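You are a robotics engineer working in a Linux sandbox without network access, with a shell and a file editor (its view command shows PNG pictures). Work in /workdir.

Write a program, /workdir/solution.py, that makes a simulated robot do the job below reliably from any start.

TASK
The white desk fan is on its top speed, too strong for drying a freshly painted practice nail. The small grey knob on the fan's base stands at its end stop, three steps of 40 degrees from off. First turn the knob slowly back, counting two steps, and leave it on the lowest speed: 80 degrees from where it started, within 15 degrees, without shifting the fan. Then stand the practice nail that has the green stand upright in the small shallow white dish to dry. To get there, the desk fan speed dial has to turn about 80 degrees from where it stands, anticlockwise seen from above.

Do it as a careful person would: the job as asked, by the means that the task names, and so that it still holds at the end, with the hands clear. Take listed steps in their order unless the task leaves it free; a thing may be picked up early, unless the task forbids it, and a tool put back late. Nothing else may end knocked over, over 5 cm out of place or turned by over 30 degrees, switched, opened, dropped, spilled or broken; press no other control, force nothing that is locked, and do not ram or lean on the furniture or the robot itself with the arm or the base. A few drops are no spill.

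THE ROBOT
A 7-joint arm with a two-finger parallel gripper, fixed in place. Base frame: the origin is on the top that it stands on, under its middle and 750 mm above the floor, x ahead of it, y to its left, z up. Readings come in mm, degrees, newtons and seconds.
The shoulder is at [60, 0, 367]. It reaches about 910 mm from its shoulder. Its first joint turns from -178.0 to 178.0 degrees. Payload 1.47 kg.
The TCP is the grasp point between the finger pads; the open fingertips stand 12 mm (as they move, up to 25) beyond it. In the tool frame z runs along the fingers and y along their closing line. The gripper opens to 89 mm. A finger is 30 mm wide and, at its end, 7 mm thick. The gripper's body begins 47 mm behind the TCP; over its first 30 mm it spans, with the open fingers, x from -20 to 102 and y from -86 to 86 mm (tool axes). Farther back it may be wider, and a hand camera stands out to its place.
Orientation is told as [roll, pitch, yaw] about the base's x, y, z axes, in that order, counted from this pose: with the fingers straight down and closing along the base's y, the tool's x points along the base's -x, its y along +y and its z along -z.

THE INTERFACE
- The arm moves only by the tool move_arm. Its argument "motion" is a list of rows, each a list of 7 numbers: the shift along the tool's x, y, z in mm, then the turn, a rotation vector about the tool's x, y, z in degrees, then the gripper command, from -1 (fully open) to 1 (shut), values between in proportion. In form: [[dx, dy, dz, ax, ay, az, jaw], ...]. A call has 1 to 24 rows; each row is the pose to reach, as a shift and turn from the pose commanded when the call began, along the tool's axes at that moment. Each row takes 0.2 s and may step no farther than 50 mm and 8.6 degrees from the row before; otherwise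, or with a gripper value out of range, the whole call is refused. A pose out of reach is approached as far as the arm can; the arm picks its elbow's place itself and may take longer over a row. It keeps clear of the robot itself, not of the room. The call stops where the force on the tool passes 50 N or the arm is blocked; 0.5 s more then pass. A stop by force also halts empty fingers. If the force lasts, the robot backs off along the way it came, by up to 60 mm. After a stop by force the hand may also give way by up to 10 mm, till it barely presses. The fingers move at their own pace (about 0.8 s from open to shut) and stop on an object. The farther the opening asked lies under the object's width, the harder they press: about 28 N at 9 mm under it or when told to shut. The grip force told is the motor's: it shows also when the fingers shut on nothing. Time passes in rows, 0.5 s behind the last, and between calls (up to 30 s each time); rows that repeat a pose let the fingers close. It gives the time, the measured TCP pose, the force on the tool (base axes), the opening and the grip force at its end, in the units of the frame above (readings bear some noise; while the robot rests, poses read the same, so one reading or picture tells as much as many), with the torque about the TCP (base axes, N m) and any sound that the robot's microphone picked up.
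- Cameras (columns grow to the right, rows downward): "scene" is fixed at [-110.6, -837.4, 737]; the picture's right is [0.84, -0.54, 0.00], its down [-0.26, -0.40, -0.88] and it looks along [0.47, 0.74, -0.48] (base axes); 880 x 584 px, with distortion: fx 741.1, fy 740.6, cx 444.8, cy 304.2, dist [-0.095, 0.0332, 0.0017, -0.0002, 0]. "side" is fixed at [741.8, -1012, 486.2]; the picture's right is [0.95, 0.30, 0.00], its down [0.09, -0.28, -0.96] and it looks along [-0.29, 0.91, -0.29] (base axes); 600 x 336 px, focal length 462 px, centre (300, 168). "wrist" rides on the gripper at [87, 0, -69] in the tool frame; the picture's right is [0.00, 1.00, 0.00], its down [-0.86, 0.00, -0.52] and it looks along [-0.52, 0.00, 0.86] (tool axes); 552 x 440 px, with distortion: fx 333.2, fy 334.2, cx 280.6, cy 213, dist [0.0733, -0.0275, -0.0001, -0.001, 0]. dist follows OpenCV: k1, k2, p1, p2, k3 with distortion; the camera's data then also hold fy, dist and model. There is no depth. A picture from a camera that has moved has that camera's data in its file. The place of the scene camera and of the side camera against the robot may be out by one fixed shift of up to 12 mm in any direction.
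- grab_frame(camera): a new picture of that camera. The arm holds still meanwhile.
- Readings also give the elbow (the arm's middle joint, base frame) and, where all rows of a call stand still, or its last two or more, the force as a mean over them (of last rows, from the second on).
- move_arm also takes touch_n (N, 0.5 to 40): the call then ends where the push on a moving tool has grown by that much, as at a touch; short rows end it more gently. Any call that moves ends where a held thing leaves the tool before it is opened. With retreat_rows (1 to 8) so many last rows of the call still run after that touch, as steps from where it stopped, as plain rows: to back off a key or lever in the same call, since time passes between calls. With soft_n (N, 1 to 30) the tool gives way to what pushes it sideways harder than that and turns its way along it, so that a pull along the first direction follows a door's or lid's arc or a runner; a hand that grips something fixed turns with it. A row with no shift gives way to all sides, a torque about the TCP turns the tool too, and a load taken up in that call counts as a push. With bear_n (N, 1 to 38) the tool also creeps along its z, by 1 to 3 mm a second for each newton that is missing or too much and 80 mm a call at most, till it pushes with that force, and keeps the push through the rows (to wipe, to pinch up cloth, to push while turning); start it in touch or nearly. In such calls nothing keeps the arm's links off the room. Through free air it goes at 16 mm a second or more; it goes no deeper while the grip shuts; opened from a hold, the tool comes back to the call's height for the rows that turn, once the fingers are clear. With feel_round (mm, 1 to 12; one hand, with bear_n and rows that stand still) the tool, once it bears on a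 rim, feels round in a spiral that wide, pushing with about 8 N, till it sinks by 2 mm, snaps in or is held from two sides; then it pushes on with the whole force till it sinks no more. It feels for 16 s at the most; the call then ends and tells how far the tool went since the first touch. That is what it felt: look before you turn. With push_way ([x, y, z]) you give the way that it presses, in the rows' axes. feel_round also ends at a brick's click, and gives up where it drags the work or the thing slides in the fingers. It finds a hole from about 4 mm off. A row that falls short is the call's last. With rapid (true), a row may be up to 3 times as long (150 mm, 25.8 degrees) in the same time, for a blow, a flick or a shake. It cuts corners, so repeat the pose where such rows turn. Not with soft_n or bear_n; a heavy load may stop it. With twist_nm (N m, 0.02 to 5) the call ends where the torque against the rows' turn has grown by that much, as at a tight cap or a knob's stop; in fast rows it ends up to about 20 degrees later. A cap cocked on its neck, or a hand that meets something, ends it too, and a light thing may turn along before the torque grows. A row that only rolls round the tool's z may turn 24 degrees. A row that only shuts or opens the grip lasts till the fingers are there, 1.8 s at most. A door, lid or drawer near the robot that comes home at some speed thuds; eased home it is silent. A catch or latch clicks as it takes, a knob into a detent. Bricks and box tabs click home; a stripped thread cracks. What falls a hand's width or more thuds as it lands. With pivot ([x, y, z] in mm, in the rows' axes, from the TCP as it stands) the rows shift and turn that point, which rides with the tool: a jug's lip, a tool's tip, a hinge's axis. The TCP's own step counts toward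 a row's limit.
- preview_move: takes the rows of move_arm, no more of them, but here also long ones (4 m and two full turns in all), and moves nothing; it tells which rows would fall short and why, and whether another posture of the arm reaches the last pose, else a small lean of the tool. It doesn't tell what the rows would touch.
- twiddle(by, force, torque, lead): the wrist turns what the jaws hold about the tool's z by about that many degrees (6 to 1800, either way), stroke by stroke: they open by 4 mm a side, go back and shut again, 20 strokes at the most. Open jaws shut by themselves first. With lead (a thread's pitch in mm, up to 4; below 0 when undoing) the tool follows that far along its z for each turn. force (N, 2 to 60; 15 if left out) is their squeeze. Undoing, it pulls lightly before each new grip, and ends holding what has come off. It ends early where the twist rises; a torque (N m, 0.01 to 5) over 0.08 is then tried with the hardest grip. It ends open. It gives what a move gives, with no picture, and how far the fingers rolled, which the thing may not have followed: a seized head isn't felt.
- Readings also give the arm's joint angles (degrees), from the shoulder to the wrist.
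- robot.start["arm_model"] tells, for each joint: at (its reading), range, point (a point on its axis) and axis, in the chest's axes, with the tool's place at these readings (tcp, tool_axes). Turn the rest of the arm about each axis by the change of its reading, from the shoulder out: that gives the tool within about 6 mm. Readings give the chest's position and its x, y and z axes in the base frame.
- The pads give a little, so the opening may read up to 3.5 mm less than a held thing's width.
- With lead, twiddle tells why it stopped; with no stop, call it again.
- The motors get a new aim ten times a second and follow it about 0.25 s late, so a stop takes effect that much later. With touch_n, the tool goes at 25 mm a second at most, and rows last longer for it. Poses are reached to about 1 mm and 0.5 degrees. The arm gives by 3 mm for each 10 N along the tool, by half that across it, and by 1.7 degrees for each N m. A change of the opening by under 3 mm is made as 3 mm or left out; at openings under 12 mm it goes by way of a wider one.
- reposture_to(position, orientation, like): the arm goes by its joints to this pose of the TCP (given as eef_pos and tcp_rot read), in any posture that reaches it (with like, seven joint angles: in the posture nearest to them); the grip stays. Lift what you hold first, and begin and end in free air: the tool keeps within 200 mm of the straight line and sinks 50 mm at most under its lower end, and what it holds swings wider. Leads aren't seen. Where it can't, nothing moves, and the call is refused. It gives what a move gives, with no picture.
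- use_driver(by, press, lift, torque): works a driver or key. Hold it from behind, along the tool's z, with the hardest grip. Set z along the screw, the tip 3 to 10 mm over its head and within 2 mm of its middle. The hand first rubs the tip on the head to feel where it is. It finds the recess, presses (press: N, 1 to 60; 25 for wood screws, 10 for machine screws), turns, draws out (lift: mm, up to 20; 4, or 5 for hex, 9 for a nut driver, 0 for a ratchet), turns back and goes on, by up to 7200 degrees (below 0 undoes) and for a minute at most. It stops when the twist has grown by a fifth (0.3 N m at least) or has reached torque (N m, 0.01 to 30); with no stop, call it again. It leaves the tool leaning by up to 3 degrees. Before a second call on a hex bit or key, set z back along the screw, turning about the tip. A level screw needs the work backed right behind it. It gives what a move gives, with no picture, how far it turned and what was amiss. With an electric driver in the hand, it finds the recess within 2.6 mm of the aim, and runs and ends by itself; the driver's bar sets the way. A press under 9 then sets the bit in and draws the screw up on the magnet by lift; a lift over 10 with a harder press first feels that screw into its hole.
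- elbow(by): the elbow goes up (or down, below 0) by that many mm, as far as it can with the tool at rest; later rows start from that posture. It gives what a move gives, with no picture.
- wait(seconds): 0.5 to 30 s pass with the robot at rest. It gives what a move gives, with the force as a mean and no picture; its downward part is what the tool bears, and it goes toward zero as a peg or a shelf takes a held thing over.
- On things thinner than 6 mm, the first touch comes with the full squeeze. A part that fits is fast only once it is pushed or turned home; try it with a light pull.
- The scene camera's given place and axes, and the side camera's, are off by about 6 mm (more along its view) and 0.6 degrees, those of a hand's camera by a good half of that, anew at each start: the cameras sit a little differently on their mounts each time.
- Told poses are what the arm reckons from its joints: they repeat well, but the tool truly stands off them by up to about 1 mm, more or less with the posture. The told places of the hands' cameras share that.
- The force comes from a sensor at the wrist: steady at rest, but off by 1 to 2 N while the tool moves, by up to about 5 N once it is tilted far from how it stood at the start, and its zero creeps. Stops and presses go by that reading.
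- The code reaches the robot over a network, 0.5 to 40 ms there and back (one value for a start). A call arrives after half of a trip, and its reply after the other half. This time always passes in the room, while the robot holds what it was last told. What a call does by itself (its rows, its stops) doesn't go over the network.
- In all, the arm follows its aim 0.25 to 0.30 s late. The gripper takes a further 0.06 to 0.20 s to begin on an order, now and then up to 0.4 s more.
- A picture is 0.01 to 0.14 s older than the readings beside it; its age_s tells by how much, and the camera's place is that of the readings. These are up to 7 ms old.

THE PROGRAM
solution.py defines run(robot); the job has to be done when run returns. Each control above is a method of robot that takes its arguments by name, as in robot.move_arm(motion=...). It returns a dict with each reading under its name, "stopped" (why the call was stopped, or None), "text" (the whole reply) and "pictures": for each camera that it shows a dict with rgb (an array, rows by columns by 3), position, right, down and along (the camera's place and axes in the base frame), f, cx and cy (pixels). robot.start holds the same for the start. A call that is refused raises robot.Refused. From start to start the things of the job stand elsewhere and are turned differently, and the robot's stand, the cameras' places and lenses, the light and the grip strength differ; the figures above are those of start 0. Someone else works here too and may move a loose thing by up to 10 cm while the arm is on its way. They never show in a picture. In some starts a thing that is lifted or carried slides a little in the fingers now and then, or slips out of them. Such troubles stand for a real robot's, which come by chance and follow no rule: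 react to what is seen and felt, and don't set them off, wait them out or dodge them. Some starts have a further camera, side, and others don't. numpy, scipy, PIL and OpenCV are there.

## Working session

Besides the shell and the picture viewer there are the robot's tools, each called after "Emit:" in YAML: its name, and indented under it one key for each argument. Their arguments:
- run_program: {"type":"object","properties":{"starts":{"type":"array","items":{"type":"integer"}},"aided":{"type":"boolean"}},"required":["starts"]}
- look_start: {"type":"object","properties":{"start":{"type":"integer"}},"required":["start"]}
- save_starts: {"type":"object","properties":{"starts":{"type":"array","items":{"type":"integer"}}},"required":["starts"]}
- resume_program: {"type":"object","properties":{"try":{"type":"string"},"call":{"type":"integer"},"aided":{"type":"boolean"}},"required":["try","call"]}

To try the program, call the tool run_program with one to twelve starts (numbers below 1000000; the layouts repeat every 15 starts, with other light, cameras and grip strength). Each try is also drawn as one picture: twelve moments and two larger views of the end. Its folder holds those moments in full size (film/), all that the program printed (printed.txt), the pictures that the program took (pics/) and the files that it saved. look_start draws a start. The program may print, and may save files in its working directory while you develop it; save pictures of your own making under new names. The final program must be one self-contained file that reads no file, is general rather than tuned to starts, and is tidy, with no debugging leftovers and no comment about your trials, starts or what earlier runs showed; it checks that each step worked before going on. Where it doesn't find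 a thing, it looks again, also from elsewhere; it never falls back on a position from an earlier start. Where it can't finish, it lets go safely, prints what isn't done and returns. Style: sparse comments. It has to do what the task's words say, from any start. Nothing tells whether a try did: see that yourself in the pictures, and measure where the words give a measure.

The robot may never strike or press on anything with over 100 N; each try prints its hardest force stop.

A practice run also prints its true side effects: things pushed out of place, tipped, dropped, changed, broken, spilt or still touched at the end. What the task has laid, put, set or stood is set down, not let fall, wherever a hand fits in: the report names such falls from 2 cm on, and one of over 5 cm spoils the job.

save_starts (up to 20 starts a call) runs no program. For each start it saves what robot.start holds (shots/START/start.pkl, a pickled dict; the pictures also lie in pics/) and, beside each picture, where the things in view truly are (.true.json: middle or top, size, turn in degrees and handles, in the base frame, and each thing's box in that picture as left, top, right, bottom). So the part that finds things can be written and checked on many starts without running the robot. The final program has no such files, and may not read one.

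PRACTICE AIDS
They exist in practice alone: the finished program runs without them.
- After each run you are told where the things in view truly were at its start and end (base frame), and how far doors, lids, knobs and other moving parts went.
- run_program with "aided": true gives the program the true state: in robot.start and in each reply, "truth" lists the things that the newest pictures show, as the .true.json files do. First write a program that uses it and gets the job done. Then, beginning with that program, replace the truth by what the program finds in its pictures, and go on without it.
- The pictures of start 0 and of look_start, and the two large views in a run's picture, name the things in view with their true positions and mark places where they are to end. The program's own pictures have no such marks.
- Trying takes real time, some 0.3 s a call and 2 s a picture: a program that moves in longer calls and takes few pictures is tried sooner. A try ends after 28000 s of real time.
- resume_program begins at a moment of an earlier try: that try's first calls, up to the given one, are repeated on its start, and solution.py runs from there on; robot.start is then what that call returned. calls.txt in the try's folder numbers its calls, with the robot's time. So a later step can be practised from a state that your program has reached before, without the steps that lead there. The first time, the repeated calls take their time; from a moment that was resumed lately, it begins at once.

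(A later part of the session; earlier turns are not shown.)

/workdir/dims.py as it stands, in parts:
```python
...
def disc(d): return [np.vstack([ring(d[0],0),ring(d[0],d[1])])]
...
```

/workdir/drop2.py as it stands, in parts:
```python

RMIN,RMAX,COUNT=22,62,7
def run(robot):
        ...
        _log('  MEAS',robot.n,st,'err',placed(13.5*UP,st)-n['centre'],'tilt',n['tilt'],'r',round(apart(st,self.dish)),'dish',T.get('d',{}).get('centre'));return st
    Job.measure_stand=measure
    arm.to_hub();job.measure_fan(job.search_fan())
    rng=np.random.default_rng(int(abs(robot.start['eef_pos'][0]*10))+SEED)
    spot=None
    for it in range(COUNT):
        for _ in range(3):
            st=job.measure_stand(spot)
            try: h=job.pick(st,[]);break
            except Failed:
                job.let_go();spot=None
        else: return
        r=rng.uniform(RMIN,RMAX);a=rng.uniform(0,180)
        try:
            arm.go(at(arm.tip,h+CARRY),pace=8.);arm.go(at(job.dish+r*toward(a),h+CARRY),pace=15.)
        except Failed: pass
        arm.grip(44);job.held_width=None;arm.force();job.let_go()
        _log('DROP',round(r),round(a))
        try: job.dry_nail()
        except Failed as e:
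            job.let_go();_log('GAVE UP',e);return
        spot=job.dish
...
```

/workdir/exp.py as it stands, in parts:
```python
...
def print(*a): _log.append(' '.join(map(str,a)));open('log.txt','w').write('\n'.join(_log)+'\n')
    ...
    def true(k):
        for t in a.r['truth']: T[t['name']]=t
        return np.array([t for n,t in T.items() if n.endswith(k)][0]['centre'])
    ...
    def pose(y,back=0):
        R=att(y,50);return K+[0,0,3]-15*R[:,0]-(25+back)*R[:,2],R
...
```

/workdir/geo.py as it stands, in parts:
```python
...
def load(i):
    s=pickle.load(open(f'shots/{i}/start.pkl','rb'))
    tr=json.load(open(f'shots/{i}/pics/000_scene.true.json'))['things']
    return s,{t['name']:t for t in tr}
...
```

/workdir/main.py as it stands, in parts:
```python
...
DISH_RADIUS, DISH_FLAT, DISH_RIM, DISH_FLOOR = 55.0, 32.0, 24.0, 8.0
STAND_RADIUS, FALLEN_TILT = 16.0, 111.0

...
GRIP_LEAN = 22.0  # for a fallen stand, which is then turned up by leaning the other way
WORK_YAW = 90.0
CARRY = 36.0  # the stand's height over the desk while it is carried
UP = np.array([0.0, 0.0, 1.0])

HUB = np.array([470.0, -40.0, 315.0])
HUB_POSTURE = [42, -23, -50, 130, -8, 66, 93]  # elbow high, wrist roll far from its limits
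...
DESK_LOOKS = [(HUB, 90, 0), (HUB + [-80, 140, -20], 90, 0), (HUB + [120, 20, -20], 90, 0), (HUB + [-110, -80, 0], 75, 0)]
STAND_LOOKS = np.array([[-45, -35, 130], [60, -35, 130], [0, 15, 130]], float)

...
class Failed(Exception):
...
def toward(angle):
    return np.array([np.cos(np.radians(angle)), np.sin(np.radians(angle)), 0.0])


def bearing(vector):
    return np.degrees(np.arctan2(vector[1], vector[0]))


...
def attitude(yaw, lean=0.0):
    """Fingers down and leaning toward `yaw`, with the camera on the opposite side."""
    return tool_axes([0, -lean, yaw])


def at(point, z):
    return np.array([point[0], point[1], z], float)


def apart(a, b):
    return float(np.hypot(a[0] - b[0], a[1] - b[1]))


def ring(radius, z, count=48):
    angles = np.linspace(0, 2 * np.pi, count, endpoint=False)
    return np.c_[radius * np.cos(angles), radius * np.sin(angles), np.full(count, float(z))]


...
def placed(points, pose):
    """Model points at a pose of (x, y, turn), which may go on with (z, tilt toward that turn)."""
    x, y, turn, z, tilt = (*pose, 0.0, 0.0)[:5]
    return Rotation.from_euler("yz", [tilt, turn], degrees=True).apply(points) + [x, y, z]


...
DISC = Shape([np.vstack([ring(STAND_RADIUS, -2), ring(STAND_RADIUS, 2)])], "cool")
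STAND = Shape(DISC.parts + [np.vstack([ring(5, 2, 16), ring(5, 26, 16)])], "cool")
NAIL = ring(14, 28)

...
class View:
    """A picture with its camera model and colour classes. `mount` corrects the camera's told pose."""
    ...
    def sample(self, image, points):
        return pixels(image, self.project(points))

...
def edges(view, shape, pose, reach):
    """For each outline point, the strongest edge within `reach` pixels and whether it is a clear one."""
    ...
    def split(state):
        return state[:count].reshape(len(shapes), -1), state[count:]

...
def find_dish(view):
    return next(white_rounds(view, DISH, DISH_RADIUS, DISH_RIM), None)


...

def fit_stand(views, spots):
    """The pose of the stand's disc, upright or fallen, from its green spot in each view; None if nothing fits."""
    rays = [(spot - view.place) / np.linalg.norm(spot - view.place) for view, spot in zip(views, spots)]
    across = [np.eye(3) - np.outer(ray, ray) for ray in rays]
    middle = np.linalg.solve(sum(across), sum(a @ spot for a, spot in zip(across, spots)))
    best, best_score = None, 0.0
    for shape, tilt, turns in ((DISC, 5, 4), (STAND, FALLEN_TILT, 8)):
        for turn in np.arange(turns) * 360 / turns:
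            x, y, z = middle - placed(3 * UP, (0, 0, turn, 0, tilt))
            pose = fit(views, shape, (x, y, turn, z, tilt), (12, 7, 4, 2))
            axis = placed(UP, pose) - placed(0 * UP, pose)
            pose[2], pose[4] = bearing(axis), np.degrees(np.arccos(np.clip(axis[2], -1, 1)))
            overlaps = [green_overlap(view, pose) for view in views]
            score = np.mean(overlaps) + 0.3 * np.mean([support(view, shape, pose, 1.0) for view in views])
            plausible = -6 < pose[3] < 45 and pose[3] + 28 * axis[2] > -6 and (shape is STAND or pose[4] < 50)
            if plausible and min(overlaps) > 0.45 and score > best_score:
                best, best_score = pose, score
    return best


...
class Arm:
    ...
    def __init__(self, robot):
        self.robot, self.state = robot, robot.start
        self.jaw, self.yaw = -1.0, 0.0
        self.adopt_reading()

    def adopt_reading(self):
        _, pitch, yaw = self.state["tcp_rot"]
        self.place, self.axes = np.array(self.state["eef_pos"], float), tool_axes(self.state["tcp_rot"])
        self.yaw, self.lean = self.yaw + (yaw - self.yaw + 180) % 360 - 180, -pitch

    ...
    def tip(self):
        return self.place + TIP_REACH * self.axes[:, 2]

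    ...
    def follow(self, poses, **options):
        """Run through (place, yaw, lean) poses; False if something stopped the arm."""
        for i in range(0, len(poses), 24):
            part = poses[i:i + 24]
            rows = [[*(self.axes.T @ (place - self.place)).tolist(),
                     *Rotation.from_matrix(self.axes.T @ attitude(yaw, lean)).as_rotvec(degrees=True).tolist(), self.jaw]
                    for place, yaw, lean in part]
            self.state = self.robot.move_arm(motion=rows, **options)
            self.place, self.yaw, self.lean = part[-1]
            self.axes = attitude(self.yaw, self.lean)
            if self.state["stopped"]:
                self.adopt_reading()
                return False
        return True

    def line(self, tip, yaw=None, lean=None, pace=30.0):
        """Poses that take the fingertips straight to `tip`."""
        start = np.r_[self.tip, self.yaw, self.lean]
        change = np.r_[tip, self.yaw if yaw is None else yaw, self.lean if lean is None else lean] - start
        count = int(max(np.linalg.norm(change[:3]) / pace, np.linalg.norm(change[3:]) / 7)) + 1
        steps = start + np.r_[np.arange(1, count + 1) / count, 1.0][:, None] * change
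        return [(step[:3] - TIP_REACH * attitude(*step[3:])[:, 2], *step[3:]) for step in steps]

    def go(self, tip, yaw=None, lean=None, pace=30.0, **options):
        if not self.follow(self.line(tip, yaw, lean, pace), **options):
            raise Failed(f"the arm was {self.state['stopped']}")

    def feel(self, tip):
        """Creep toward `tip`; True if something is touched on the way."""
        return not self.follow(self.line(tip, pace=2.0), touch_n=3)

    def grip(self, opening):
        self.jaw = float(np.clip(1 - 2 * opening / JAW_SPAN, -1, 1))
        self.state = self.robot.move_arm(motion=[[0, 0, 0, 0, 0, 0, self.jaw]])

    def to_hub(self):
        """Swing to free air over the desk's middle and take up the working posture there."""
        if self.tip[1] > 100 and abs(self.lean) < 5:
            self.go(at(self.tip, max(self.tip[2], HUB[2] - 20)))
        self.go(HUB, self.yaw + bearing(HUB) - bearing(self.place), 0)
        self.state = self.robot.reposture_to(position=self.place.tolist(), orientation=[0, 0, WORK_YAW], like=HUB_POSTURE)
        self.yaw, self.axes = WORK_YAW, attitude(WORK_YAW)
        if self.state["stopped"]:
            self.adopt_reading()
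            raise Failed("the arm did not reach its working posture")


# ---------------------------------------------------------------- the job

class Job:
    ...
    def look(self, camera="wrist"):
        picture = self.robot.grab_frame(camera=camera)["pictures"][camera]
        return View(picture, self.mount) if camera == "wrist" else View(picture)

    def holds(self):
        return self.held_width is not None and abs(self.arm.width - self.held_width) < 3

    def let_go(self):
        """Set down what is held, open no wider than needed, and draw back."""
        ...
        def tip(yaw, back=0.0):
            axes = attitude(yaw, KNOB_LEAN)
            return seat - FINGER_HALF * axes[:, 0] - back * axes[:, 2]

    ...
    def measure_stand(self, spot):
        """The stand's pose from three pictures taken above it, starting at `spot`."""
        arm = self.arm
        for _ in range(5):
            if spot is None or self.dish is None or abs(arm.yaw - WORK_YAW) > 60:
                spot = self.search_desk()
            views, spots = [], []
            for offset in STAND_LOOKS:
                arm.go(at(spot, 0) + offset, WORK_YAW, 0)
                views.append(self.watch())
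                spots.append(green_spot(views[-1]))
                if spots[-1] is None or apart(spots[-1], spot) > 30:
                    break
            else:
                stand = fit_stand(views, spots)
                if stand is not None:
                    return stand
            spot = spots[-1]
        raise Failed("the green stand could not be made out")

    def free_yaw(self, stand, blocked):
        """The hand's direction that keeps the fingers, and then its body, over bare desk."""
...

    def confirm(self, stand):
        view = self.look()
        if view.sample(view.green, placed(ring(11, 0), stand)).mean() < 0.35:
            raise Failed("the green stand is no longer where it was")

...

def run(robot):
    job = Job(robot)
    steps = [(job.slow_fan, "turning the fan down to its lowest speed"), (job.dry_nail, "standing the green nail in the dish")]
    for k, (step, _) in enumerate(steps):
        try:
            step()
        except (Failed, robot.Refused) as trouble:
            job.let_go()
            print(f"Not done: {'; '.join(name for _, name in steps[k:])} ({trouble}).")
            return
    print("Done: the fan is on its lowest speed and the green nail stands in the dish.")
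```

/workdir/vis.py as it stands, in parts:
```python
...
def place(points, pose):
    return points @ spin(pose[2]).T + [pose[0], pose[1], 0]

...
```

```bash
cd /workdir && awk '/#8[1-9] |#9[0-9] |#10[0-9] |#11[0-9] /' runs/009_start2/log.txt | cut -c1-170 | head -45; tail -20 runs/009_start7/log.txt | cut -c1-200; ls runs/009_start7/*.pkl | sed 's/.*c//; s/.pkl//' | sort -n | tr '\n' ' '
```

```text
  #81 pic wrist
  #82 move 1 109.5 [707.0, -59.0, 155.0] [ 0  0 90] F [-0.33, 0.28, -0.35] w 46.1 [ 11  49 -23  78  20  58  74]  
  #83 move 2 110.4 [708.8, -73.4, 155.3] [ 0  0 90] F [-0.4, 0.3, -0.4] w 46.1 [  9  49 -23  76  20  58  73]  
  #84 move 3 113.5 [708.5, -73.7, 95.2] [ 0  0 90] F [-0.2, 0.3, -0.3] w 46.1 [  8  55 -21  77  22  52  72]  
  #85 pic wrist
  #86 move 8 116.2 [708.6, -73.7, 47.2] [ 0  0 90] F [-0.3, 0.1, -0.3] w 46.1 [  8  61 -21  75  24  49  71]  
  #87 move 12 118.6 [708.9, -73.6, 34.9] [ 0  0 90] F [-0.8, -0.1, 0.7] w 46.1 [  8  62 -20  74  25  48  71]  stopped in row 9: the force on the tool changed by as much a
  #88 move 2 119.5 [708.5, -73.4, 37.1] [ 0  0 90] F [-0.2, 0.3, -0.4] w 46.1 [  8  62 -21  74  25  48  71]  
  #89 pic wrist
  #90 move 1 120.7 [710.0, -73.7, 40.1] [ 0  0 90] F [-0.44, 0.23, 2.03] w 20.0 [  8  62 -21  74  25  48  71]  
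  #91 move 1 121.8 [708.9, -73.8, 36.8] [ 0  0 90] F [-0.37, 0.32, 0.98] w 41.2 [  8  62 -21  75  25  48  71]  
  #92 move 8 123.9 [708.3, -73.4, 97.4] [ 0  0 90] F [-0.2, 0.3, -0.4] w 41.2 [  9  55 -22  77  23  52  71]  
  #93 move 1 125.2 [708.4, -73.4, 97.3] [ 0  0 90] F [-0.18, 0.22, -0.31] w 88.8 [  9  55 -22  77  23  52  71]  
  #94 move 13 128.4 [469.8, -40.6, 340.8] [ 0  0 91] F [-0.2, 0.2, -0.4] w 88.8 [ 27 -13 -30 127  -8  65  90]  
  #95 repo 0 129.3 [470.1, -39.8, 340.5] [ 0  0 90] F [-0.2, 0.1, -0.4] w 88.8 [ 41 -16 -43 126 -12  66  94]  
  #96 move 2 130.3 [470.1, -39.8, 340.5] [ 0  0 90] F [-0.19, 0.14, -0.41] w 88.8 [ 41 -16 -43 127 -12  66  94]  
  #97 pic wrist
  #98 move 11 133.2 [671.5, -108.4, 154.4] [ 0  0 90] F [-0.3, 0.1, -0.5] w 88.8 [ 16  46 -35  87  30  56  63]  
  #99 pic wrist
  #100 move 5 135.2 [775.3, -107.9, 154.9] [ 0  0 90] F [-0.3, 0.3, -0.4] w 88.8 [ -3  78 -28  23  28  82  76]  
  #101 pic wrist
  #102 move 4 136.8 [716.0, -58.3, 155.0] [ 0  0 90] F [-0.3, 0.4, -0.4] w 88.8 [ 13  52 -28  74  25  60  72]  
  #103 pic wrist
  #104 pic wrist
  #105 move 1 139.7 [716.0, -58.3, 154.9] [ 0  0 90] F [-0.23, 0.36, -0.36] w 46.1 [ 13  52 -28  74  25  60  72]  
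  #106 move 12 142.6 [713.3, -74.9, 155.0] [  0   0 165] F [-0.4, 0.2, -0.4] w 46.1 [  3  49 -14  75  12  58   2]  
  #107 move 3 145.7 [712.9, -74.4, 95.4] [  0   0 165] F [-0.2, 0.2, -0.4] w 46.1 [  2  54 -13  75  13  52   2]  
  #108 pic wrist
  #109 move 7 148.3 [713.2, -74.6, 47.5] [  0   0 165] F [-0.3, 0.1, -0.4] w 46.1 [  2  60 -12  74  14  48   1]  
  #110 move 12 150.6 [713.2, -74.9, 36.1] [  0   0 165] F [-0.2, 0.1, -0.4] w 46.1 [  2  61 -12  73  14  47   1]  stopped in row 9: the force on the tool changed by as mu
  #111 move 2 151.5 [713.3, -74.9, 38.4] [  0   0 165] F [-0.4, 0.2, -0.5] w 46.1 [  1  61 -11  73  14  47   1]  
  #112 pic wrist
  #113 move 1 153.1 [713.3, -74.8, 39.6] [  0   0 165] F [-0.2, 0.18, 0.44] w 25.2 [  1  61 -11  73  14  47   1]  
  #114 move 1 154.0 [713.1, -74.8, 38.2] [  0   0 165] F [-0.15, 0.12, 0.11] w 40.7 [  1  61 -11  73  14  47   1]  
  #115 move 8 156.1 [713.2, -75.0, 98.4] [  0   0 165] F [-0.3, 0.0, -0.5] w 40.7 [  2  54 -12  75  13  52   1]  
  #116 move 1 157.8 [713.3, -75.0, 98.2] [  0   0 165] F [-0.29, 0.06, -0.47] w 88.3 [  2  54 -12  75  13  52   1]  
  #117 move 13 161.0 [469.0, -40.2, 339.9] [  0   0 166] F [-0.4, 0.0, -0.5] w 88.3 [ 11 -12 -15 127  -3  64  11]  
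  #118 repo 0 163.4 [470.0, -40.0, 340.3] [ 0  0 90] F [-0.3, 0.1, -0.5] w 88.3 [ 41 -16 -42 127 -12  66  94]  
  #119 move 2 164.4 [470.1, -40.0, 340.3] [ 0  0 90] F [-0.36, 0.09, -0.44] w 88.3 [ 41 -16 -42 127 -12  66  94]  
free_yaw -> 45
  #252 move 1 332.6 [311.8, -7.8, 154.8] [ 0  0 90] F [0.21, -0.27, 0.18] w 45.6 [ 30 -27 -41 171 -32  34 110]  
  #253 move 8 334.8 [322.9, -14.3, 155.1] [ 0  0 45] F [0.5, -0.6, 0.0] w 45.6 [ 24 -22 -33 169 -23  32 148]  
  #254 move 3 337.9 [323.1, -14.1, 96.1] [ 0  0 45] F [0.0, -0.3, 0.3] w 45.6 [ 33  -3 -38 170  -9  12 138]  
  #255 pic wrist
  #256 move 7 340.6 [322.7, -13.6, 48.3] [ 0  0 45] F [0.6, -0.4, 0.8] w 45.6 [ 16  15  -5 164  54   2  92]  
  #257 move 12 342.7 [323.1, -14.0, 37.9] [ 0  0 45] F [-0.4, -0.1, 1.9] w 45.6 [  7  19   4 162  60  -2  86]  stopped in row 8: the force on the tool changed by as much as was aske
  #258 move 2 343.7 [323.0, -14.0, 39.8] [ 0  0 45] F [0.3, -0.2, 0.1] w 45.6 [  9  18   2 162  59  -1  87]  
  #259 pic wrist
  #260 move 1 344.8 [323.0, -14.0, 39.7] [ 0  0 45] F [0.37, -0.21, 0.23] w 18.8 [  9  18   2 162  59  -1  87]  
pick -> 3.8283519041408027
  #261 move 5 346.4 [322.9, -14.3, 64.7] [ 0  0 45] F [0.7, -0.3, 0.5] w 18.4 [ 28  10 -20 167  41   5 103]  
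  #262 move 6 348.1 [258.2, -5.5, 64.9] [ 0  0 45] F [0.6, -0.3, 0.2] w 18.4 [ 19   5   0 175  67   0  87]  
  #263 move 1 349.3 [258.3, -5.5, 64.8] [ 0  0 45] F [0.57, -0.24, 0.31] w 44.4 [ 20   5   0 175  67   0  87]  
  #264 wait 0 350.3 [258.3, -5.5, 64.8] [ 0  0 45] F [0.49, -0.21, 0.36] w 44.4 [ 20   5   0 175  67   0  87]  
  #265 move 1 351.1 [258.3, -5.5, 64.8] [ 0  0 45] F [0.5, -0.21, 0.37] w 44.4 [ 20   5   0 175  67   0  87]  
  #266 move 8 353.7 [258.0, -4.9, 82.0] [ 0  0 45] F [0.1, -0.5, 0.2] w 44.0 [116  33 -87 174  84  33  81]  
  #267 move 1 355.1 [258.0, -4.8, 81.9] [ 0  0 45] F [0.15, -0.41, 0.12] w 88.8 [115  33 -87 174  84  33  81]  
DROP 56 162
  #268 move 12 358.0 [470.0, -39.9, 296.8] [ 0  0 41] F [0.3, -0.1, 0.3] w 88.8 [  92   37 -108  129   38   69  103]  
4 6 8 10 14 16 18 20 21 25 29 41 43 45 47 48 52 55 62 64 66 67 71 74 81 83 85 86 90 93 97 100 108 110 112 113 115 117 119 120 124 128 140 142 144 146 147 149 151 153 154 158 162 174 176 178 180 181 185 188 192 203 205 207 209 210 212 214 216 217 221 225 237 239 241 243 244 246 248 250 251 255 259 
```

View /workdir/start0/pics/000_scene.png

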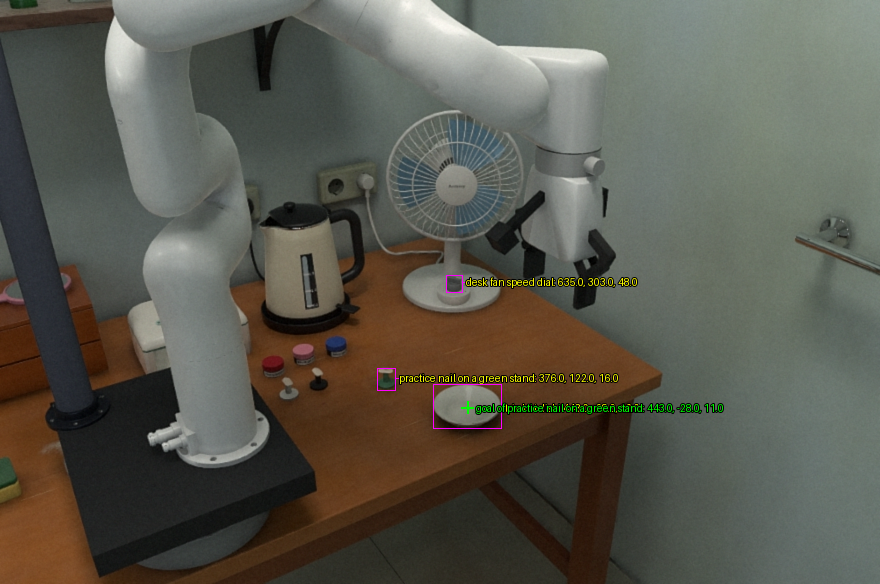

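```bash
cd /workdir && python3 - <<'E'
import json,numpy as np
for k in range(15):
    T={}
    for c in('scene','side','wrist'):
        try:
            for t in json.load(open(f'shots/{k}/pics/000_{c}.true.json'))['things']: T[t['name'].split()[-1]]=t['centre']
        except FileNotFoundError: pass
    n=T.get('stand');d=T.get('dish')
    print(k,T.get('dial'),n,n and round(np.hypot(*n[:2])),d,d and round(np.hypot(*d[:2])))
E
grep -h -E 'measure_stand|find_nail|locate|pick' runs/00[67]_start*/log.txt | cut -c1-110 | head -70
```

```text
0 [635.0, 303.0, 48.0] [376.0, 122.0, 16.0] 395 [443.0, -28.0, 12.0] 444
1 [585.0, 303.0, 48.0] [170.0, 182.0, 16.0] 249 [315.0, 88.0, 12.0] 327
2 [685.0, 303.0, 48.0] [270.0, 182.0, 16.0] 326 [706.0, -74.0, 12.0] 710
3 [585.0, 303.0, 48.0] [248.0, 112.0, 16.0] 272 [515.0, -47.0, 12.0] 517
4 [635.0, 303.0, 48.0] [220.0, 182.0, 16.0] 286 [391.0, -16.0, 12.0] 391
5 [585.0, 303.0, 48.0] [310.0, 165.0, 16.0] 351 [624.0, 2.0, 12.0] 624
6 [635.0, 303.0, 48.0] [220.0, 182.0, 16.0] 286 [313.0, 35.0, 12.0] 315
7 [685.0, 303.0, 48.0] [370.0, 105.0, 16.0] 385 [301.0, -23.0, 12.0] 302
8 [635.0, 303.0, 48.0] [275.0, 182.0, 16.0] 330 [554.0, 114.0, 12.0] 566
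9 [685.0, 303.0, 48.0] [405.0, 82.0, 16.0] 413 [619.0, 77.0, 12.0] 624
10 [635.0, 303.0, 48.0] [384.0, 136.0, 16.0] 407 [399.0, -7.0, 12.0] 399
11 [635.0, 303.0, 48.0] [450.0, 181.0, 16.0] 485 [595.0, 23.0, 12.0] 595
12 [635.0, 303.0, 48.0] [357.0, 183.0, 16.0] 401 [676.0, 12.0, 12.0] 676
13 [635.0, 303.0, 48.0] [220.0, 182.0, 16.0] 286 [697.0, -24.0, 12.0] 697
14 [685.0, 303.0, 48.0] [270.0, 182.0, 16.0] 326 [410.0, -2.0, 12.0] 410
pick -> 25.6
pick -> 25.0
pick -> 25.0
pick FAILED the fingers are not round the stand
pick -> 24.8
pick FAILED the fingers are not round the stand
pick FAILED the fingers are not round the stand
pick FAILED the fingers are not round the stand
pick FAILED the fingers are not round the stand
pick FAILED the fingers are not round the stand
pick FAILED the fingers are not round the stand
pick -> 25.5
pick -> 25.4
pick -> 25.6
pick -> 25.9
pick -> 25.9
pick -> 25.5
pick -> 25.2
pick -> 25.2
pick FAILED the fingers are not round the stand
pick -> 25.5
pick -> 25.4
pick -> 25.6
```

```bash
cd /workdir && python3 - <<'E'
import re,pickle,glob,numpy as np
from main import *
np.set_printoptions(precision=2,suppress=True)
for d in sorted(glob.glob('runs/00[89]_start*')):
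    mount=np.zeros(6);st=None;out=[]
    for l in open(d+'/log.txt'):
        if l.startswith('measure_fan ->'):
            mount=np.array(re.search(r'mount \[(.*)\]',l).group(1).split(),float)
        m=re.match(r'\s+MEAS \d+ \[(.*?)\]',l)
        if m: st=np.array(m.group(1).split(),float);k=0;continue
        m=re.match(r'\s+#(\d+) pic',l)
        if m and st is not None:
            r=pickle.load(open(f'{d}/c{m.group(1)}.pkl','rb'));v=View(r['pictures']['wrist'],mount)
            if r['eef_pos'][2]<125 and apart(r['eef_pos'],st)<40 and k<2 and r['width']>40:
                P=placed(ring(11,0),st);out.append((int(st[4]>50),round(v.sample(v.green,P).mean(),2),round(v.sample(v.desk|v.white,P).mean(),2)));k+=1
    print(d,[tuple(map(float,o)) for o in out if o[1]<0.6 or o[2]>0.4],len(out))
E
```

```text
runs/008_start0 [] 0
runs/008_start11 [] 0
runs/008_start5 [] 0
runs/008_start9 [] 0Traceback (most recent call last):
  File "<stdin>", line 14, in <module>
KeyError: 'eef_pos'
```

```bash
cd /workdir && python3 - <<'E'
import json,numpy as np
for k in range(15):
    T={}
    for c in('scene','side','wrist'):
        try:
            for t in json.load(open(f'shots/{k}/pics/000_{c}.true.json'))['things']: T[t['name']]=t['centre']
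        except FileNotFoundError: pass
    print(k,[(n[-12:],c[:2],round(np.hypot(*c[:2]))) for n,c in T.items() if 'stand' in n or 'dish' in n])
E
for d in runs/00[67]_start*; do echo $d $(grep -h -E 'nail.*->|stand.*->' $d/log.txt | cut -c1-60 | tr '\n' '|' | cut -c1-300); done
```

```text
0 [(' green stand', [376.0, 122.0], 395), ('trinket dish', [443.0, -28.0], 444)]
1 [(' green stand', [357.0, 201.0], 410), ('trinket dish', [315.0, 88.0], 327), (' black stand', [225.0, 182.0], 289), (' white stand', [170.0, 182.0], 249)]
2 [(' green stand', [452.0, 185.0], 488), ('trinket dish', [706.0, -74.0], 710), (' black stand', [325.0, 182.0], 372), (' white stand', [270.0, 182.0], 326)]
3 [(' green stand', [248.0, 112.0], 272), ('trinket dish', [515.0, -47.0], 517)]
4 [(' green stand', [347.0, 165.0], 384), ('trinket dish', [391.0, -16.0], 391), (' black stand', [275.0, 182.0], 330), (' white stand', [220.0, 182.0], 286)]
5 [(' green stand', [310.0, 165.0], 351), ('trinket dish', [624.0, 2.0], 624)]
6 [(' green stand', [399.0, 191.0], 442), ('trinket dish', [313.0, 35.0], 315), (' black stand', [275.0, 182.0], 330), (' white stand', [220.0, 182.0], 286)]
7 [(' green stand', [370.0, 105.0], 385), ('trinket dish', [301.0, -23.0], 302)]
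8 [(' green stand', [376.0, 162.0], 409), ('trinket dish', [554.0, 114.0], 566), (' black stand', [275.0, 182.0], 330)]
9 [(' green stand', [405.0, 82.0], 413), ('trinket dish', [619.0, 77.0], 624)]
10 [(' green stand', [384.0, 136.0], 407), ('trinket dish', [399.0, -7.0], 399)]
11 [(' green stand', [450.0, 181.0], 485), ('trinket dish', [595.0, 23.0], 595)]
12 [(' green stand', [357.0, 183.0], 401), ('trinket dish', [676.0, 12.0], 676)]
13 [(' green stand', [387.0, 188.0], 430), ('trinket dish', [697.0, -24.0], 697), (' black stand', [275.0, 182.0], 330), (' white stand', [220.0, 182.0], 286)]
14 [(' green stand', [461.0, 286.0], 543), ('trinket dish', [410.0, -2.0], 410), (' black stand', [325.0, 182.0], 372), (' white stand', [270.0, 182.0], 326)]
runs/006_start30
runs/006_start40
runs/007_start31
runs/007_start32
runs/007_start33
runs/007_start34
runs/007_start35
runs/007_start36
runs/007_start37
runs/007_start38
runs/007_start39
runs/007_start41
runs/007_start42
runs/007_start43
```

```bash
cd /workdir && python3 - <<'E'
import re,pickle,glob,numpy as np
from main import *
np.set_printoptions(precision=2,suppress=True)
for d in sorted(glob.glob('runs/009_start*')):
    mount=np.zeros(6);st=None;out=[]
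    for l in open(d+'/log.txt'):
        if l.startswith('measure_fan ->'):
            mount=np.array(re.search(r'mount \[(.*)\]',l).group(1).split(),float)
        m=re.match(r'\s+MEAS \d+ \[(.*?)\]',l)
        if m: st=np.array(m.group(1).split(),float);k=0;continue
        m=re.match(r'\s+#\d+ move \d+ \S+ \[(.*?)\].* w (\S+)',l)
        if m: pos=np.array(m.group(1).split(','),float);w=float(m.group(2))
        m=re.match(r'\s+#(\d+) pic',l)
        if m and st is not None:
            if pos[2]<125 and apart(pos,st)<40 and k<2 and w>40:
                r=pickle.load(open(f'{d}/c{m.group(1)}.pkl','rb'));v=View(r['pictures']['wrist'],mount)
                P=placed(ring(11,0),st);out.append((int(st[4]>50),round(float(v.sample(v.green,P).mean()),2),round(float(v.sample(v.desk|v.white,P).mean()),2)));k+=1
    print(d,[tuple(map(float,o)) for o in out if o[1]<0.6 or o[2]>0.4],len(out))
E
```

```text
runs/009_start0 [(1.0, 0.43, 0.0), (1.0, 0.3, 0.15), (1.0, 0.5, 0.0), (1.0, 0.3, 0.09), (1.0, 0.5, 0.0), (1.0, 0.29, 0.11), (1.0, 0.48, 0.0), (1.0, 0.32, 0.05), (1.0, 0.48, 0.0), (1.0, 0.32, 0.09), (1.0, 0.52, 0.0), (1.0, 0.37, 0.03)] 34
runs/009_start2 [] 24
runs/009_start7 [(1.0, 0.49, 0.21)] 18
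```

```bash
cd /workdir && for d in runs/00[67]_start*; do echo $d $(grep -h -E '^[a-z_]+ ->' $d/log.txt | grep -v -E 'fan|knob|free_yaw|pick' | cut -c1-45 | tr '\n' '|' | cut -c1-330); done
```

```text
runs/006_start30 watch -> [377.4 121.8 0. ] dish [444.2 -29.|search_desk -> [377.4 121.8 0. ]|watch -> [375.5 122.6 0. ] dish [444.2 -29.|watch -> [374.8 122.8 0. ] dish [444.2 -29.|watch -> [374. 122.7 0. ] dish [444.2 -29.|carry -> None dish [441.6 -27.9 0. ]|watch -> [443.5 -28.9 8. ] dish [442.2 -28.|
runs/006_start40 watch -> [383.7 134. 0. ] dish [398.8 -9.|search_desk -> [383.7 134. 0. ]|watch -> [382.5 135.7 0. ] dish [398.8 -9.|watch -> [381.9 135.7 0. ] dish [398.8 -9.|watch -> [381.6 136.4 0. ] dish [398.8 -9.|carry -> None dish [396.8 -7.8 0. ]|watch -> [398.3 -8.8 8. ] dish [397.3 -7.|
runs/007_start31 watch -> [357.4 199.1 0. ] dish [316.4 84.|search_desk -> [357.4 199.1 0. ]|watch -> [358. 200.7 0. ] dish [316.4 84.|watch -> [410. 149.4 0. ] dish [316.4 84.|watch -> [408.8 149.4 0. ] dish [316.4 85.|watch -> [408.8 149.6 0. ] dish [316.4 85.|watch -> [408. 150.1 0. ] dish [316.4 85.|carry -> None dish
runs/007_start32 watch -> [454.2 180. 0. ] dish [710.2 -77.|search_desk -> [454.2 180. 0. ]|watch -> [454.1 182.2 0. ] dish [710.2 -77.|watch -> [453.9 182.3 0. ] dish [710.2 -77.|watch -> [370.5 190.6 0. ] dish [710.2 -77.|watch -> [372.2 189.4 0. ] dish None|watch -> [373.1 187.1 0. ] dish [710.3 -78.|search_desk -> [373.1 187.
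runs/007_start33 watch -> [251.8 107.3 0. ] dish [519.2 -48.|search_desk -> [251.8 107.3 0. ]|watch -> [250.4 112.2 0. ] dish [519.2 -48.|watch -> [249.9 112.3 0. ] dish [519.2 -48.|watch -> [249.4 113. 0. ] dish [519.2 -48.|watch -> [359.7 49.9 0. ] dish [518.6 -47.|watch -> [360. 50.7 0. ] dish [518.6 -47.|watch -> [359.5 51
runs/007_start34 watch -> [347.9 163. 0. ] dish [392.2 -18.|search_desk -> [347.9 163. 0. ]|watch -> [346.8 165.4 0. ] dish [392.2 -18.|watch -> [346.2 166. 0. ] dish [392.2 -18.|watch -> [345.5 166.7 0. ] dish [392.2 -18.|carry -> None dish [389.9 -15.6 0. ]|watch -> [391.9 -16.8 8. ] dish [390.4 -16.|
runs/007_start35 watch -> [313.5 163.7 0. ] dish [626.3 0.|search_desk -> [313.5 163.7 0. ]|watch -> [311. 165.3 0. ] dish [626.3 0.|watch -> [310.5 165.3 0. ] dish [626.3 0.|watch -> [310.3 165.3 0. ] dish [626.3 0.|carry -> None dish [624.1 1.9 0. ]|watch -> [627.2 1.1 8. ] dish [625. 0.|
runs/007_start36 watch -> [398.4 188.8 0. ] dish [313.7 31.|search_desk -> [398.4 188.8 0. ]|watch -> [399.2 190.9 0. ] dish [313.7 31.|watch -> [399. 190.9 0. ] dish [313.7 31.|watch -> [398.6 191.3 0. ] dish [313.7 31.|carry -> None dish [312.8 34.2 0. ]|watch -> [312.7 31.5 8. ] dish [312.9 33.|
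runs/007_start37 watch -> [370.5 102.1 0. ] dish [302.1 -26.|search_desk -> [370.5 102.1 0. ]|watch -> [370.3 104.3 0. ] dish [302.1 -26.|watch -> [369.7 104.6 0. ] dish [302.1 -26.|watch -> [369.6 105.2 0. ] dish [302.1 -26.|carry -> None dish [300.4 -23.6 0. ]|watch -> [302.5 -27.1 8. ] dish [300.8 -24.|
runs/007_start38 watch -> [376.5 159.1 0. ] dish [554.9 112.|search_desk -> [376.5 159.1 0. ]|watch -> [376.7 161.1 0. ] dish [554.9 112.|watch -> [439.7 107.3 0. ] dish [554.9 112.|watch -> [438.4 107.1 0. ] dish [555.1 113.|watch -> [438. 107.3 0. ] dish [554.9 113.|watch -> [437.6 108. 0. ] dish [554.9 113.|watch -> [553.7 119
runs/007_start39 watch -> [404.4 81.7 0. ] dish [618.9 77.|search_desk -> [404.4 81.7 0. ]|watch -> [403.6 82.6 0. ] dish [618.9 77.|watch -> [403.1 82.5 0. ] dish [618.9 77.|watch -> [402.6 82.9 0. ] dish [618.9 77.|carry -> None dish [616.8 77.9 0. ]|watch -> [617.1 77.3 8. ] dish [617.2 76.|
runs/007_start41 watch -> [451.5 179.5 0. ] dish [596.9 20.|search_desk -> [451.5 179.5 0. ]|watch -> [450.9 180.6 0. ] dish [596.9 20.|watch -> [450.8 180.7 0. ] dish [596.9 20.|watch -> None dish [596.9 20.8 0. ]|watch -> [451.8 253.5 0. ] dish None|watch -> [452.7 252. 0. ] dish [597. 20.|search_desk -> [452.7 252. 0.
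runs/007_start42 watch -> [358.8 178.8 0. ] dish [678.7 10.|search_desk -> [358.8 178.8 0. ]|watch -> [357.4 182.8 0. ] dish [678.7 10.|watch -> [357. 183.2 0. ] dish [678.7 10.|watch -> [356.4 183.8 0. ] dish [678.7 10.|carry -> None dish [675.9 12.2 0. ]|watch -> [679.6 9.3 8. ] dish [676.4 11.|
runs/007_start43 watch -> [387.7 185.5 0. ] dish [698.6 -25.|search_desk -> [387.7 185.5 0. ]|watch -> [387.9 188.2 0. ] dish [698.6 -25.|watch -> [388. 188.3 0. ] dish [698.6 -25.|watch -> [387.7 188.9 0. ] dish [698.6 -25.|carry -> None dish [697.6 -24.8 0. ]|watch -> [698.9 -25.6 8. ] dish [697.4 -25.|
```

```bash
cd /workdir && cp main.py main_v2.py && python3 - <<'E'
s=open('main.py').read()
def rep(a,b):
    global s
    assert s.count(a)==1,(s.count(a),a)
    s=s.replace(a,b)
rep("STAND_RADIUS, FALLEN_TILT = 16.0, 111.0","STAND_RADIUS, NAIL_HEIGHT, FALLEN_TILT = 16.0, 28.0, 111.0")
rep("WORK_YAW = 90.0\n","WORK_YAW = 90.0\nNEAR, FAR = 300.0, 760.0  # the ring that is easily reached with the fingers straight down\n")
rep("[[-45, -35, 130], [60, -35, 130], [0, 15, 130]]","[[0, -95, 130], [70, -30, 130], [-10, 15, 130]]")
rep("NAIL = ring(14, 28)","NAIL = ring(14, NAIL_HEIGHT)")
rep("pose[3] + 28 * axis[2]","pose[3] + NAIL_HEIGHT * axis[2]")
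rep('''def ring(radius''','''def within_reach(point):
    radius = apart(point, (0, 0))
    return at(point * np.clip(radius, NEAR, FAR) / radius, point[2])


def ring(radius''')
rep('''        self.jaw, self.yaw = -1.0, 0.0
''','''        self.jaw = -1.0
        # The yaw is counted on with the wrist's roll, so that it never turns through the joint's stop.
        self.yaw = 180 + bearing(self.state["eef_pos"]) - self.state["joint angles"][6]
''')
rep('''False if something stopped the arm."""''','''False if the arm was stopped or fell short."""''')
rep('''            if self.state["stopped"]:
                self.adopt_reading()
                return False''','''            if self.state["stopped"] or np.linalg.norm(self.state["eef_pos"] - self.place) > 6:
                self.adopt_reading()
                return False''')
rep('''raise Failed(f"the arm was {self.state['stopped']}")''','''raise Failed(f"the arm was {self.state['stopped'] or 'out of reach'}")''')
rep('''        self.state = self.robot.reposture_to(position=self.place.tolist(), orientation=[0, 0, WORK_YAW], like=HUB_POSTURE)
        self.yaw, self.axes = WORK_YAW, attitude(WORK_YAW)
        if self.state["stopped"]:
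            self.adopt_reading()
            raise Failed("the arm did not reach its working posture")
''','''        try:
            self.state = self.robot.reposture_to(position=self.place.tolist(), orientation=[0, 0, WORK_YAW], like=HUB_POSTURE)
        except self.robot.Refused:
            return self.go(HUB, WORK_YAW)
        self.yaw, self.axes = WORK_YAW, attitude(WORK_YAW)
        if self.state["stopped"]:
            self.adopt_reading()
            raise Failed("the arm did not reach its working posture")
''')
rep("arm.go(at(spot, 0) + offset, WORK_YAW, 0)","arm.go(within_reach(at(spot, 0) + offset), WORK_YAW, 0)")
i=s.index("    def confirm(self, stand):");j=s.index("def run(robot):")
s=s[:i]+'''    def approach(self, stand, blocked):
        """The hand's yaw and lean for this stand, and whether the fingers can get at its disc."""
        way, radius = bearing(stand), apart(stand, (0, 0))
        if is_fallen(stand):
            return way + np.clip((stand[2] + 180 - way + 8) % 360 - 8, 5, 340), GRIP_LEAN, True
        if apart(stand, self.dish) < DISH_RADIUS or stand[4] > 15:
            return 45 + (bearing(stand[:2] - self.dish[:2]) - 45) % 180, 0.0, False
        if radius < NEAR - 32:
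            return way + 180, min((NEAR - radius) / 4.5, 28), False
        return self.free_yaw(stand, blocked), 0.0, len(blocked) < 2

    def confirm(self, stand):
        view = self.look()
        if view.sample(view.desk | view.white, placed(ring(11, 0), stand)).mean() > 0.6:
            raise Failed("the green stand is no longer where it was")

    def pick(self, stand, blocked):
        """Take the stand by its disc, away from the paint, or else by the nail's edges. Returns the disc in tool axes."""
        arm = self.arm
        yaw, lean, by_disc = self.approach(stand, blocked)
        way = attitude(yaw, lean)[:, 2]
        aim = at(stand, stand[3]) if by_disc else placed(NAIL_HEIGHT * UP, stand) + 10 * way
        arm.grip(2 * STAND_RADIUS + 14)
        arm.go(arm.tip, yaw, lean, touch_n=8)
        arm.go(at(aim - 58 * way, arm.tip[2]))
        arm.go(aim - 58 * way, touch_n=6)
        self.confirm(stand)
        depth = 0 if not by_disc else 5 if is_fallen(stand) else 10
        touched = not arm.follow(arm.line(aim - 10 * way, pace=8.0), touch_n=4) or arm.feel(aim + depth * way)
        short = (aim - arm.tip) @ way
        if touched:
            arm.go(arm.tip - 2 * way)
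        self.confirm(stand)
        if short > (0 if by_disc else 5):
            blocked.append(yaw)
            raise Failed("something is in the fingers' way")
        arm.grip(20 if by_disc else 6)
        if not (26 if by_disc else 12) < arm.width < 36:
            blocked.append(yaw)
            raise Failed("the stand is not between the fingers")
        self.held_width = arm.width
        return (placed(DISC.parts[0], stand) - arm.tip) @ arm.axes

    def carry(self, disc, righting):
        """Bring the disc to the dish's floor, passing just above the other things, and turn it up by `righting`."""
        arm, home = self.arm, (self.arm.tip, self.arm.yaw)
        last_lean = arm.lean - righting
        lean = 0.0 if righting else last_lean
        # A leaning hand is kept to the robot's right, where the air is free.
        yaw = bearing(self.dish) + (270 if righting else 90) if last_lean else max(arm.yaw, bearing(self.dish) + 20)
        held = disc @ attitude(yaw, last_lean).T
        hang = max(0.0, -held[:, 2].min())
        # A stand that is turned up tips onto its disc toward the hand.
        offset = held.mean(0) + (9 * toward(yaw) if righting else 0)
        for _ in range(4):
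            goal = self.dish
            arm.go(at(arm.tip, CARRY + hang), lean=lean, pace=8.0)
            arm.go(at(goal - offset, CARRY + hang), yaw, pace=15.0)
            view = self.look()
            dish = find_dish(view)
            if dish is None and view.sample(view.desk, goal + ring(DISH_RADIUS - 7, DISH_RIM)).mean() < 0.05:
                dish = goal
            if dish is None or not self.holds():
                break
            self.dish = dish
            if apart(dish, goal) < 4:
                if righting:
                    arm.go(arm.tip, lean=last_lean)
                arm.feel(at(arm.tip, hang - 6))
                if arm.tip[2] < DISH_FLOOR + hang + 7 or not self.holds():
                    self.held_width = None
                    return
        if self.holds():
            arm.go(at(arm.tip, CARRY + hang), lean=lean, pace=8.0)
            arm.go(at(home[0], CARRY + hang), home[1], pace=15.0)
        raise Failed("the nail did not get to the dish's floor")

    def dry_nail(self):
        spot, blocked = None, []
        for _ in range(10):
            stand = self.measure_stand(spot)
            if apart(stand, self.dish) < DISH_FLAT - STAND_RADIUS + 3 and stand[4] < 15:
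                return
            try:
                righting = np.clip(stand[4] - 33, 0, GRIP_LEAN + 56) if is_fallen(stand) else 0.0
                self.carry(self.pick(stand, blocked), righting)
            except Failed as trouble:
                print(f"Looking for the nail again: {trouble}")
            spot = self.arm.tip
            self.let_go()
            self.arm.go(within_reach(at(self.arm.tip, STAND_LOOKS[0][2])), lean=0)
        raise Failed("the nail could not be stood in the dish")


'''+s[j:]
rep('''def fit_stand(views, spots):''','''def is_fallen(stand):
    return stand[4] > 50


def fit_stand(views, spots):''')
rep("(shape is STAND or pose[4] < 50)","(shape is STAND or not is_fallen(pose))")
open('main.py','w').write(s)
E
python3 -c "import main"; python3 - <<'E'
import pickle
s=pickle.load(open('/workdir/shots/0/start.pkl','rb'));print({k:type(v).__name__ for k,v in s.items()})
E
```

```text
{'stopped': 'NoneType', 'text': 'str', 't': 'float', 'eef_pos': 'list', 'tcp_rot': 'list', 'ft_force': 'list', 'moment': 'list', 'width': 'float', 'gripper_force': 'float', 'joint angles': 'list', 'elbow': 'list', 'chest position': 'list', 'chest axes': 'list', 'pictures': 'dict', 'arm_model': 'dict'}
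```

```bash
cd /workdir && python3 - <<'E'
s=open('main.py').read()
def rep(a,b):
    global s
    assert s.count(a)==1,(s.count(a),a)
    s=s.replace(a,b)
rep('''        # A leaning hand is kept to the robot's right, where the air is free.
        yaw = bearing(self.dish) + (270 if righting else 90) if last_lean else max(arm.yaw, bearing(self.dish) + 20)
        held = disc @ attitude(yaw, last_lean).T
        hang = max(0.0, -held[:, 2].min())
        # A stand that is turned up tips onto its disc toward the hand.
        offset = held.mean(0) + (9 * toward(yaw) if righting else 0)
''','''        if abs(last_lean) < 3:
            yaw = max(arm.yaw, bearing(self.dish) + 20)
        else:
            # A leaning hand is kept to the robot's right, where the air is free.
            yaw = bearing(self.dish) + (90 if last_lean > 0 else 270)
        hang = max(0.0, *(-(disc @ attitude(yaw, each)[2]).min() for each in (lean, last_lean)))
        # A stand that is turned up tips onto its disc toward the hand.
        offset = attitude(yaw, last_lean) @ disc.mean(0) + (9 * toward(yaw) if righting else 0)
''')
open('main.py','w').write(s)

d=open('drop2.py').read()
d=d.replace("try: h=job.pick(st,[]);break","try: h=max(0,-(job.pick(st,[])@arm.axes[2]).min());break")
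d=d.replace("job.dish+r*toward(a),h+CARRY),pace=15.)","within_reach(job.dish+r*toward(a))*1.0,h+CARRY),pace=15.)" if 0 else "job.dish+r*toward(a),h+CARRY),pace=15.)")
d=d.replace("RMIN,RMAX,COUNT=22,62,7","RMIN,RMAX,COUNT=34,60,6").replace("SEED=0","SEED=1")
open('drop2.py','w').write(d)
E
cat main.py dev.py drop2.py > solution.py; python3 -c "import solution"
```

```text
(no output)
```

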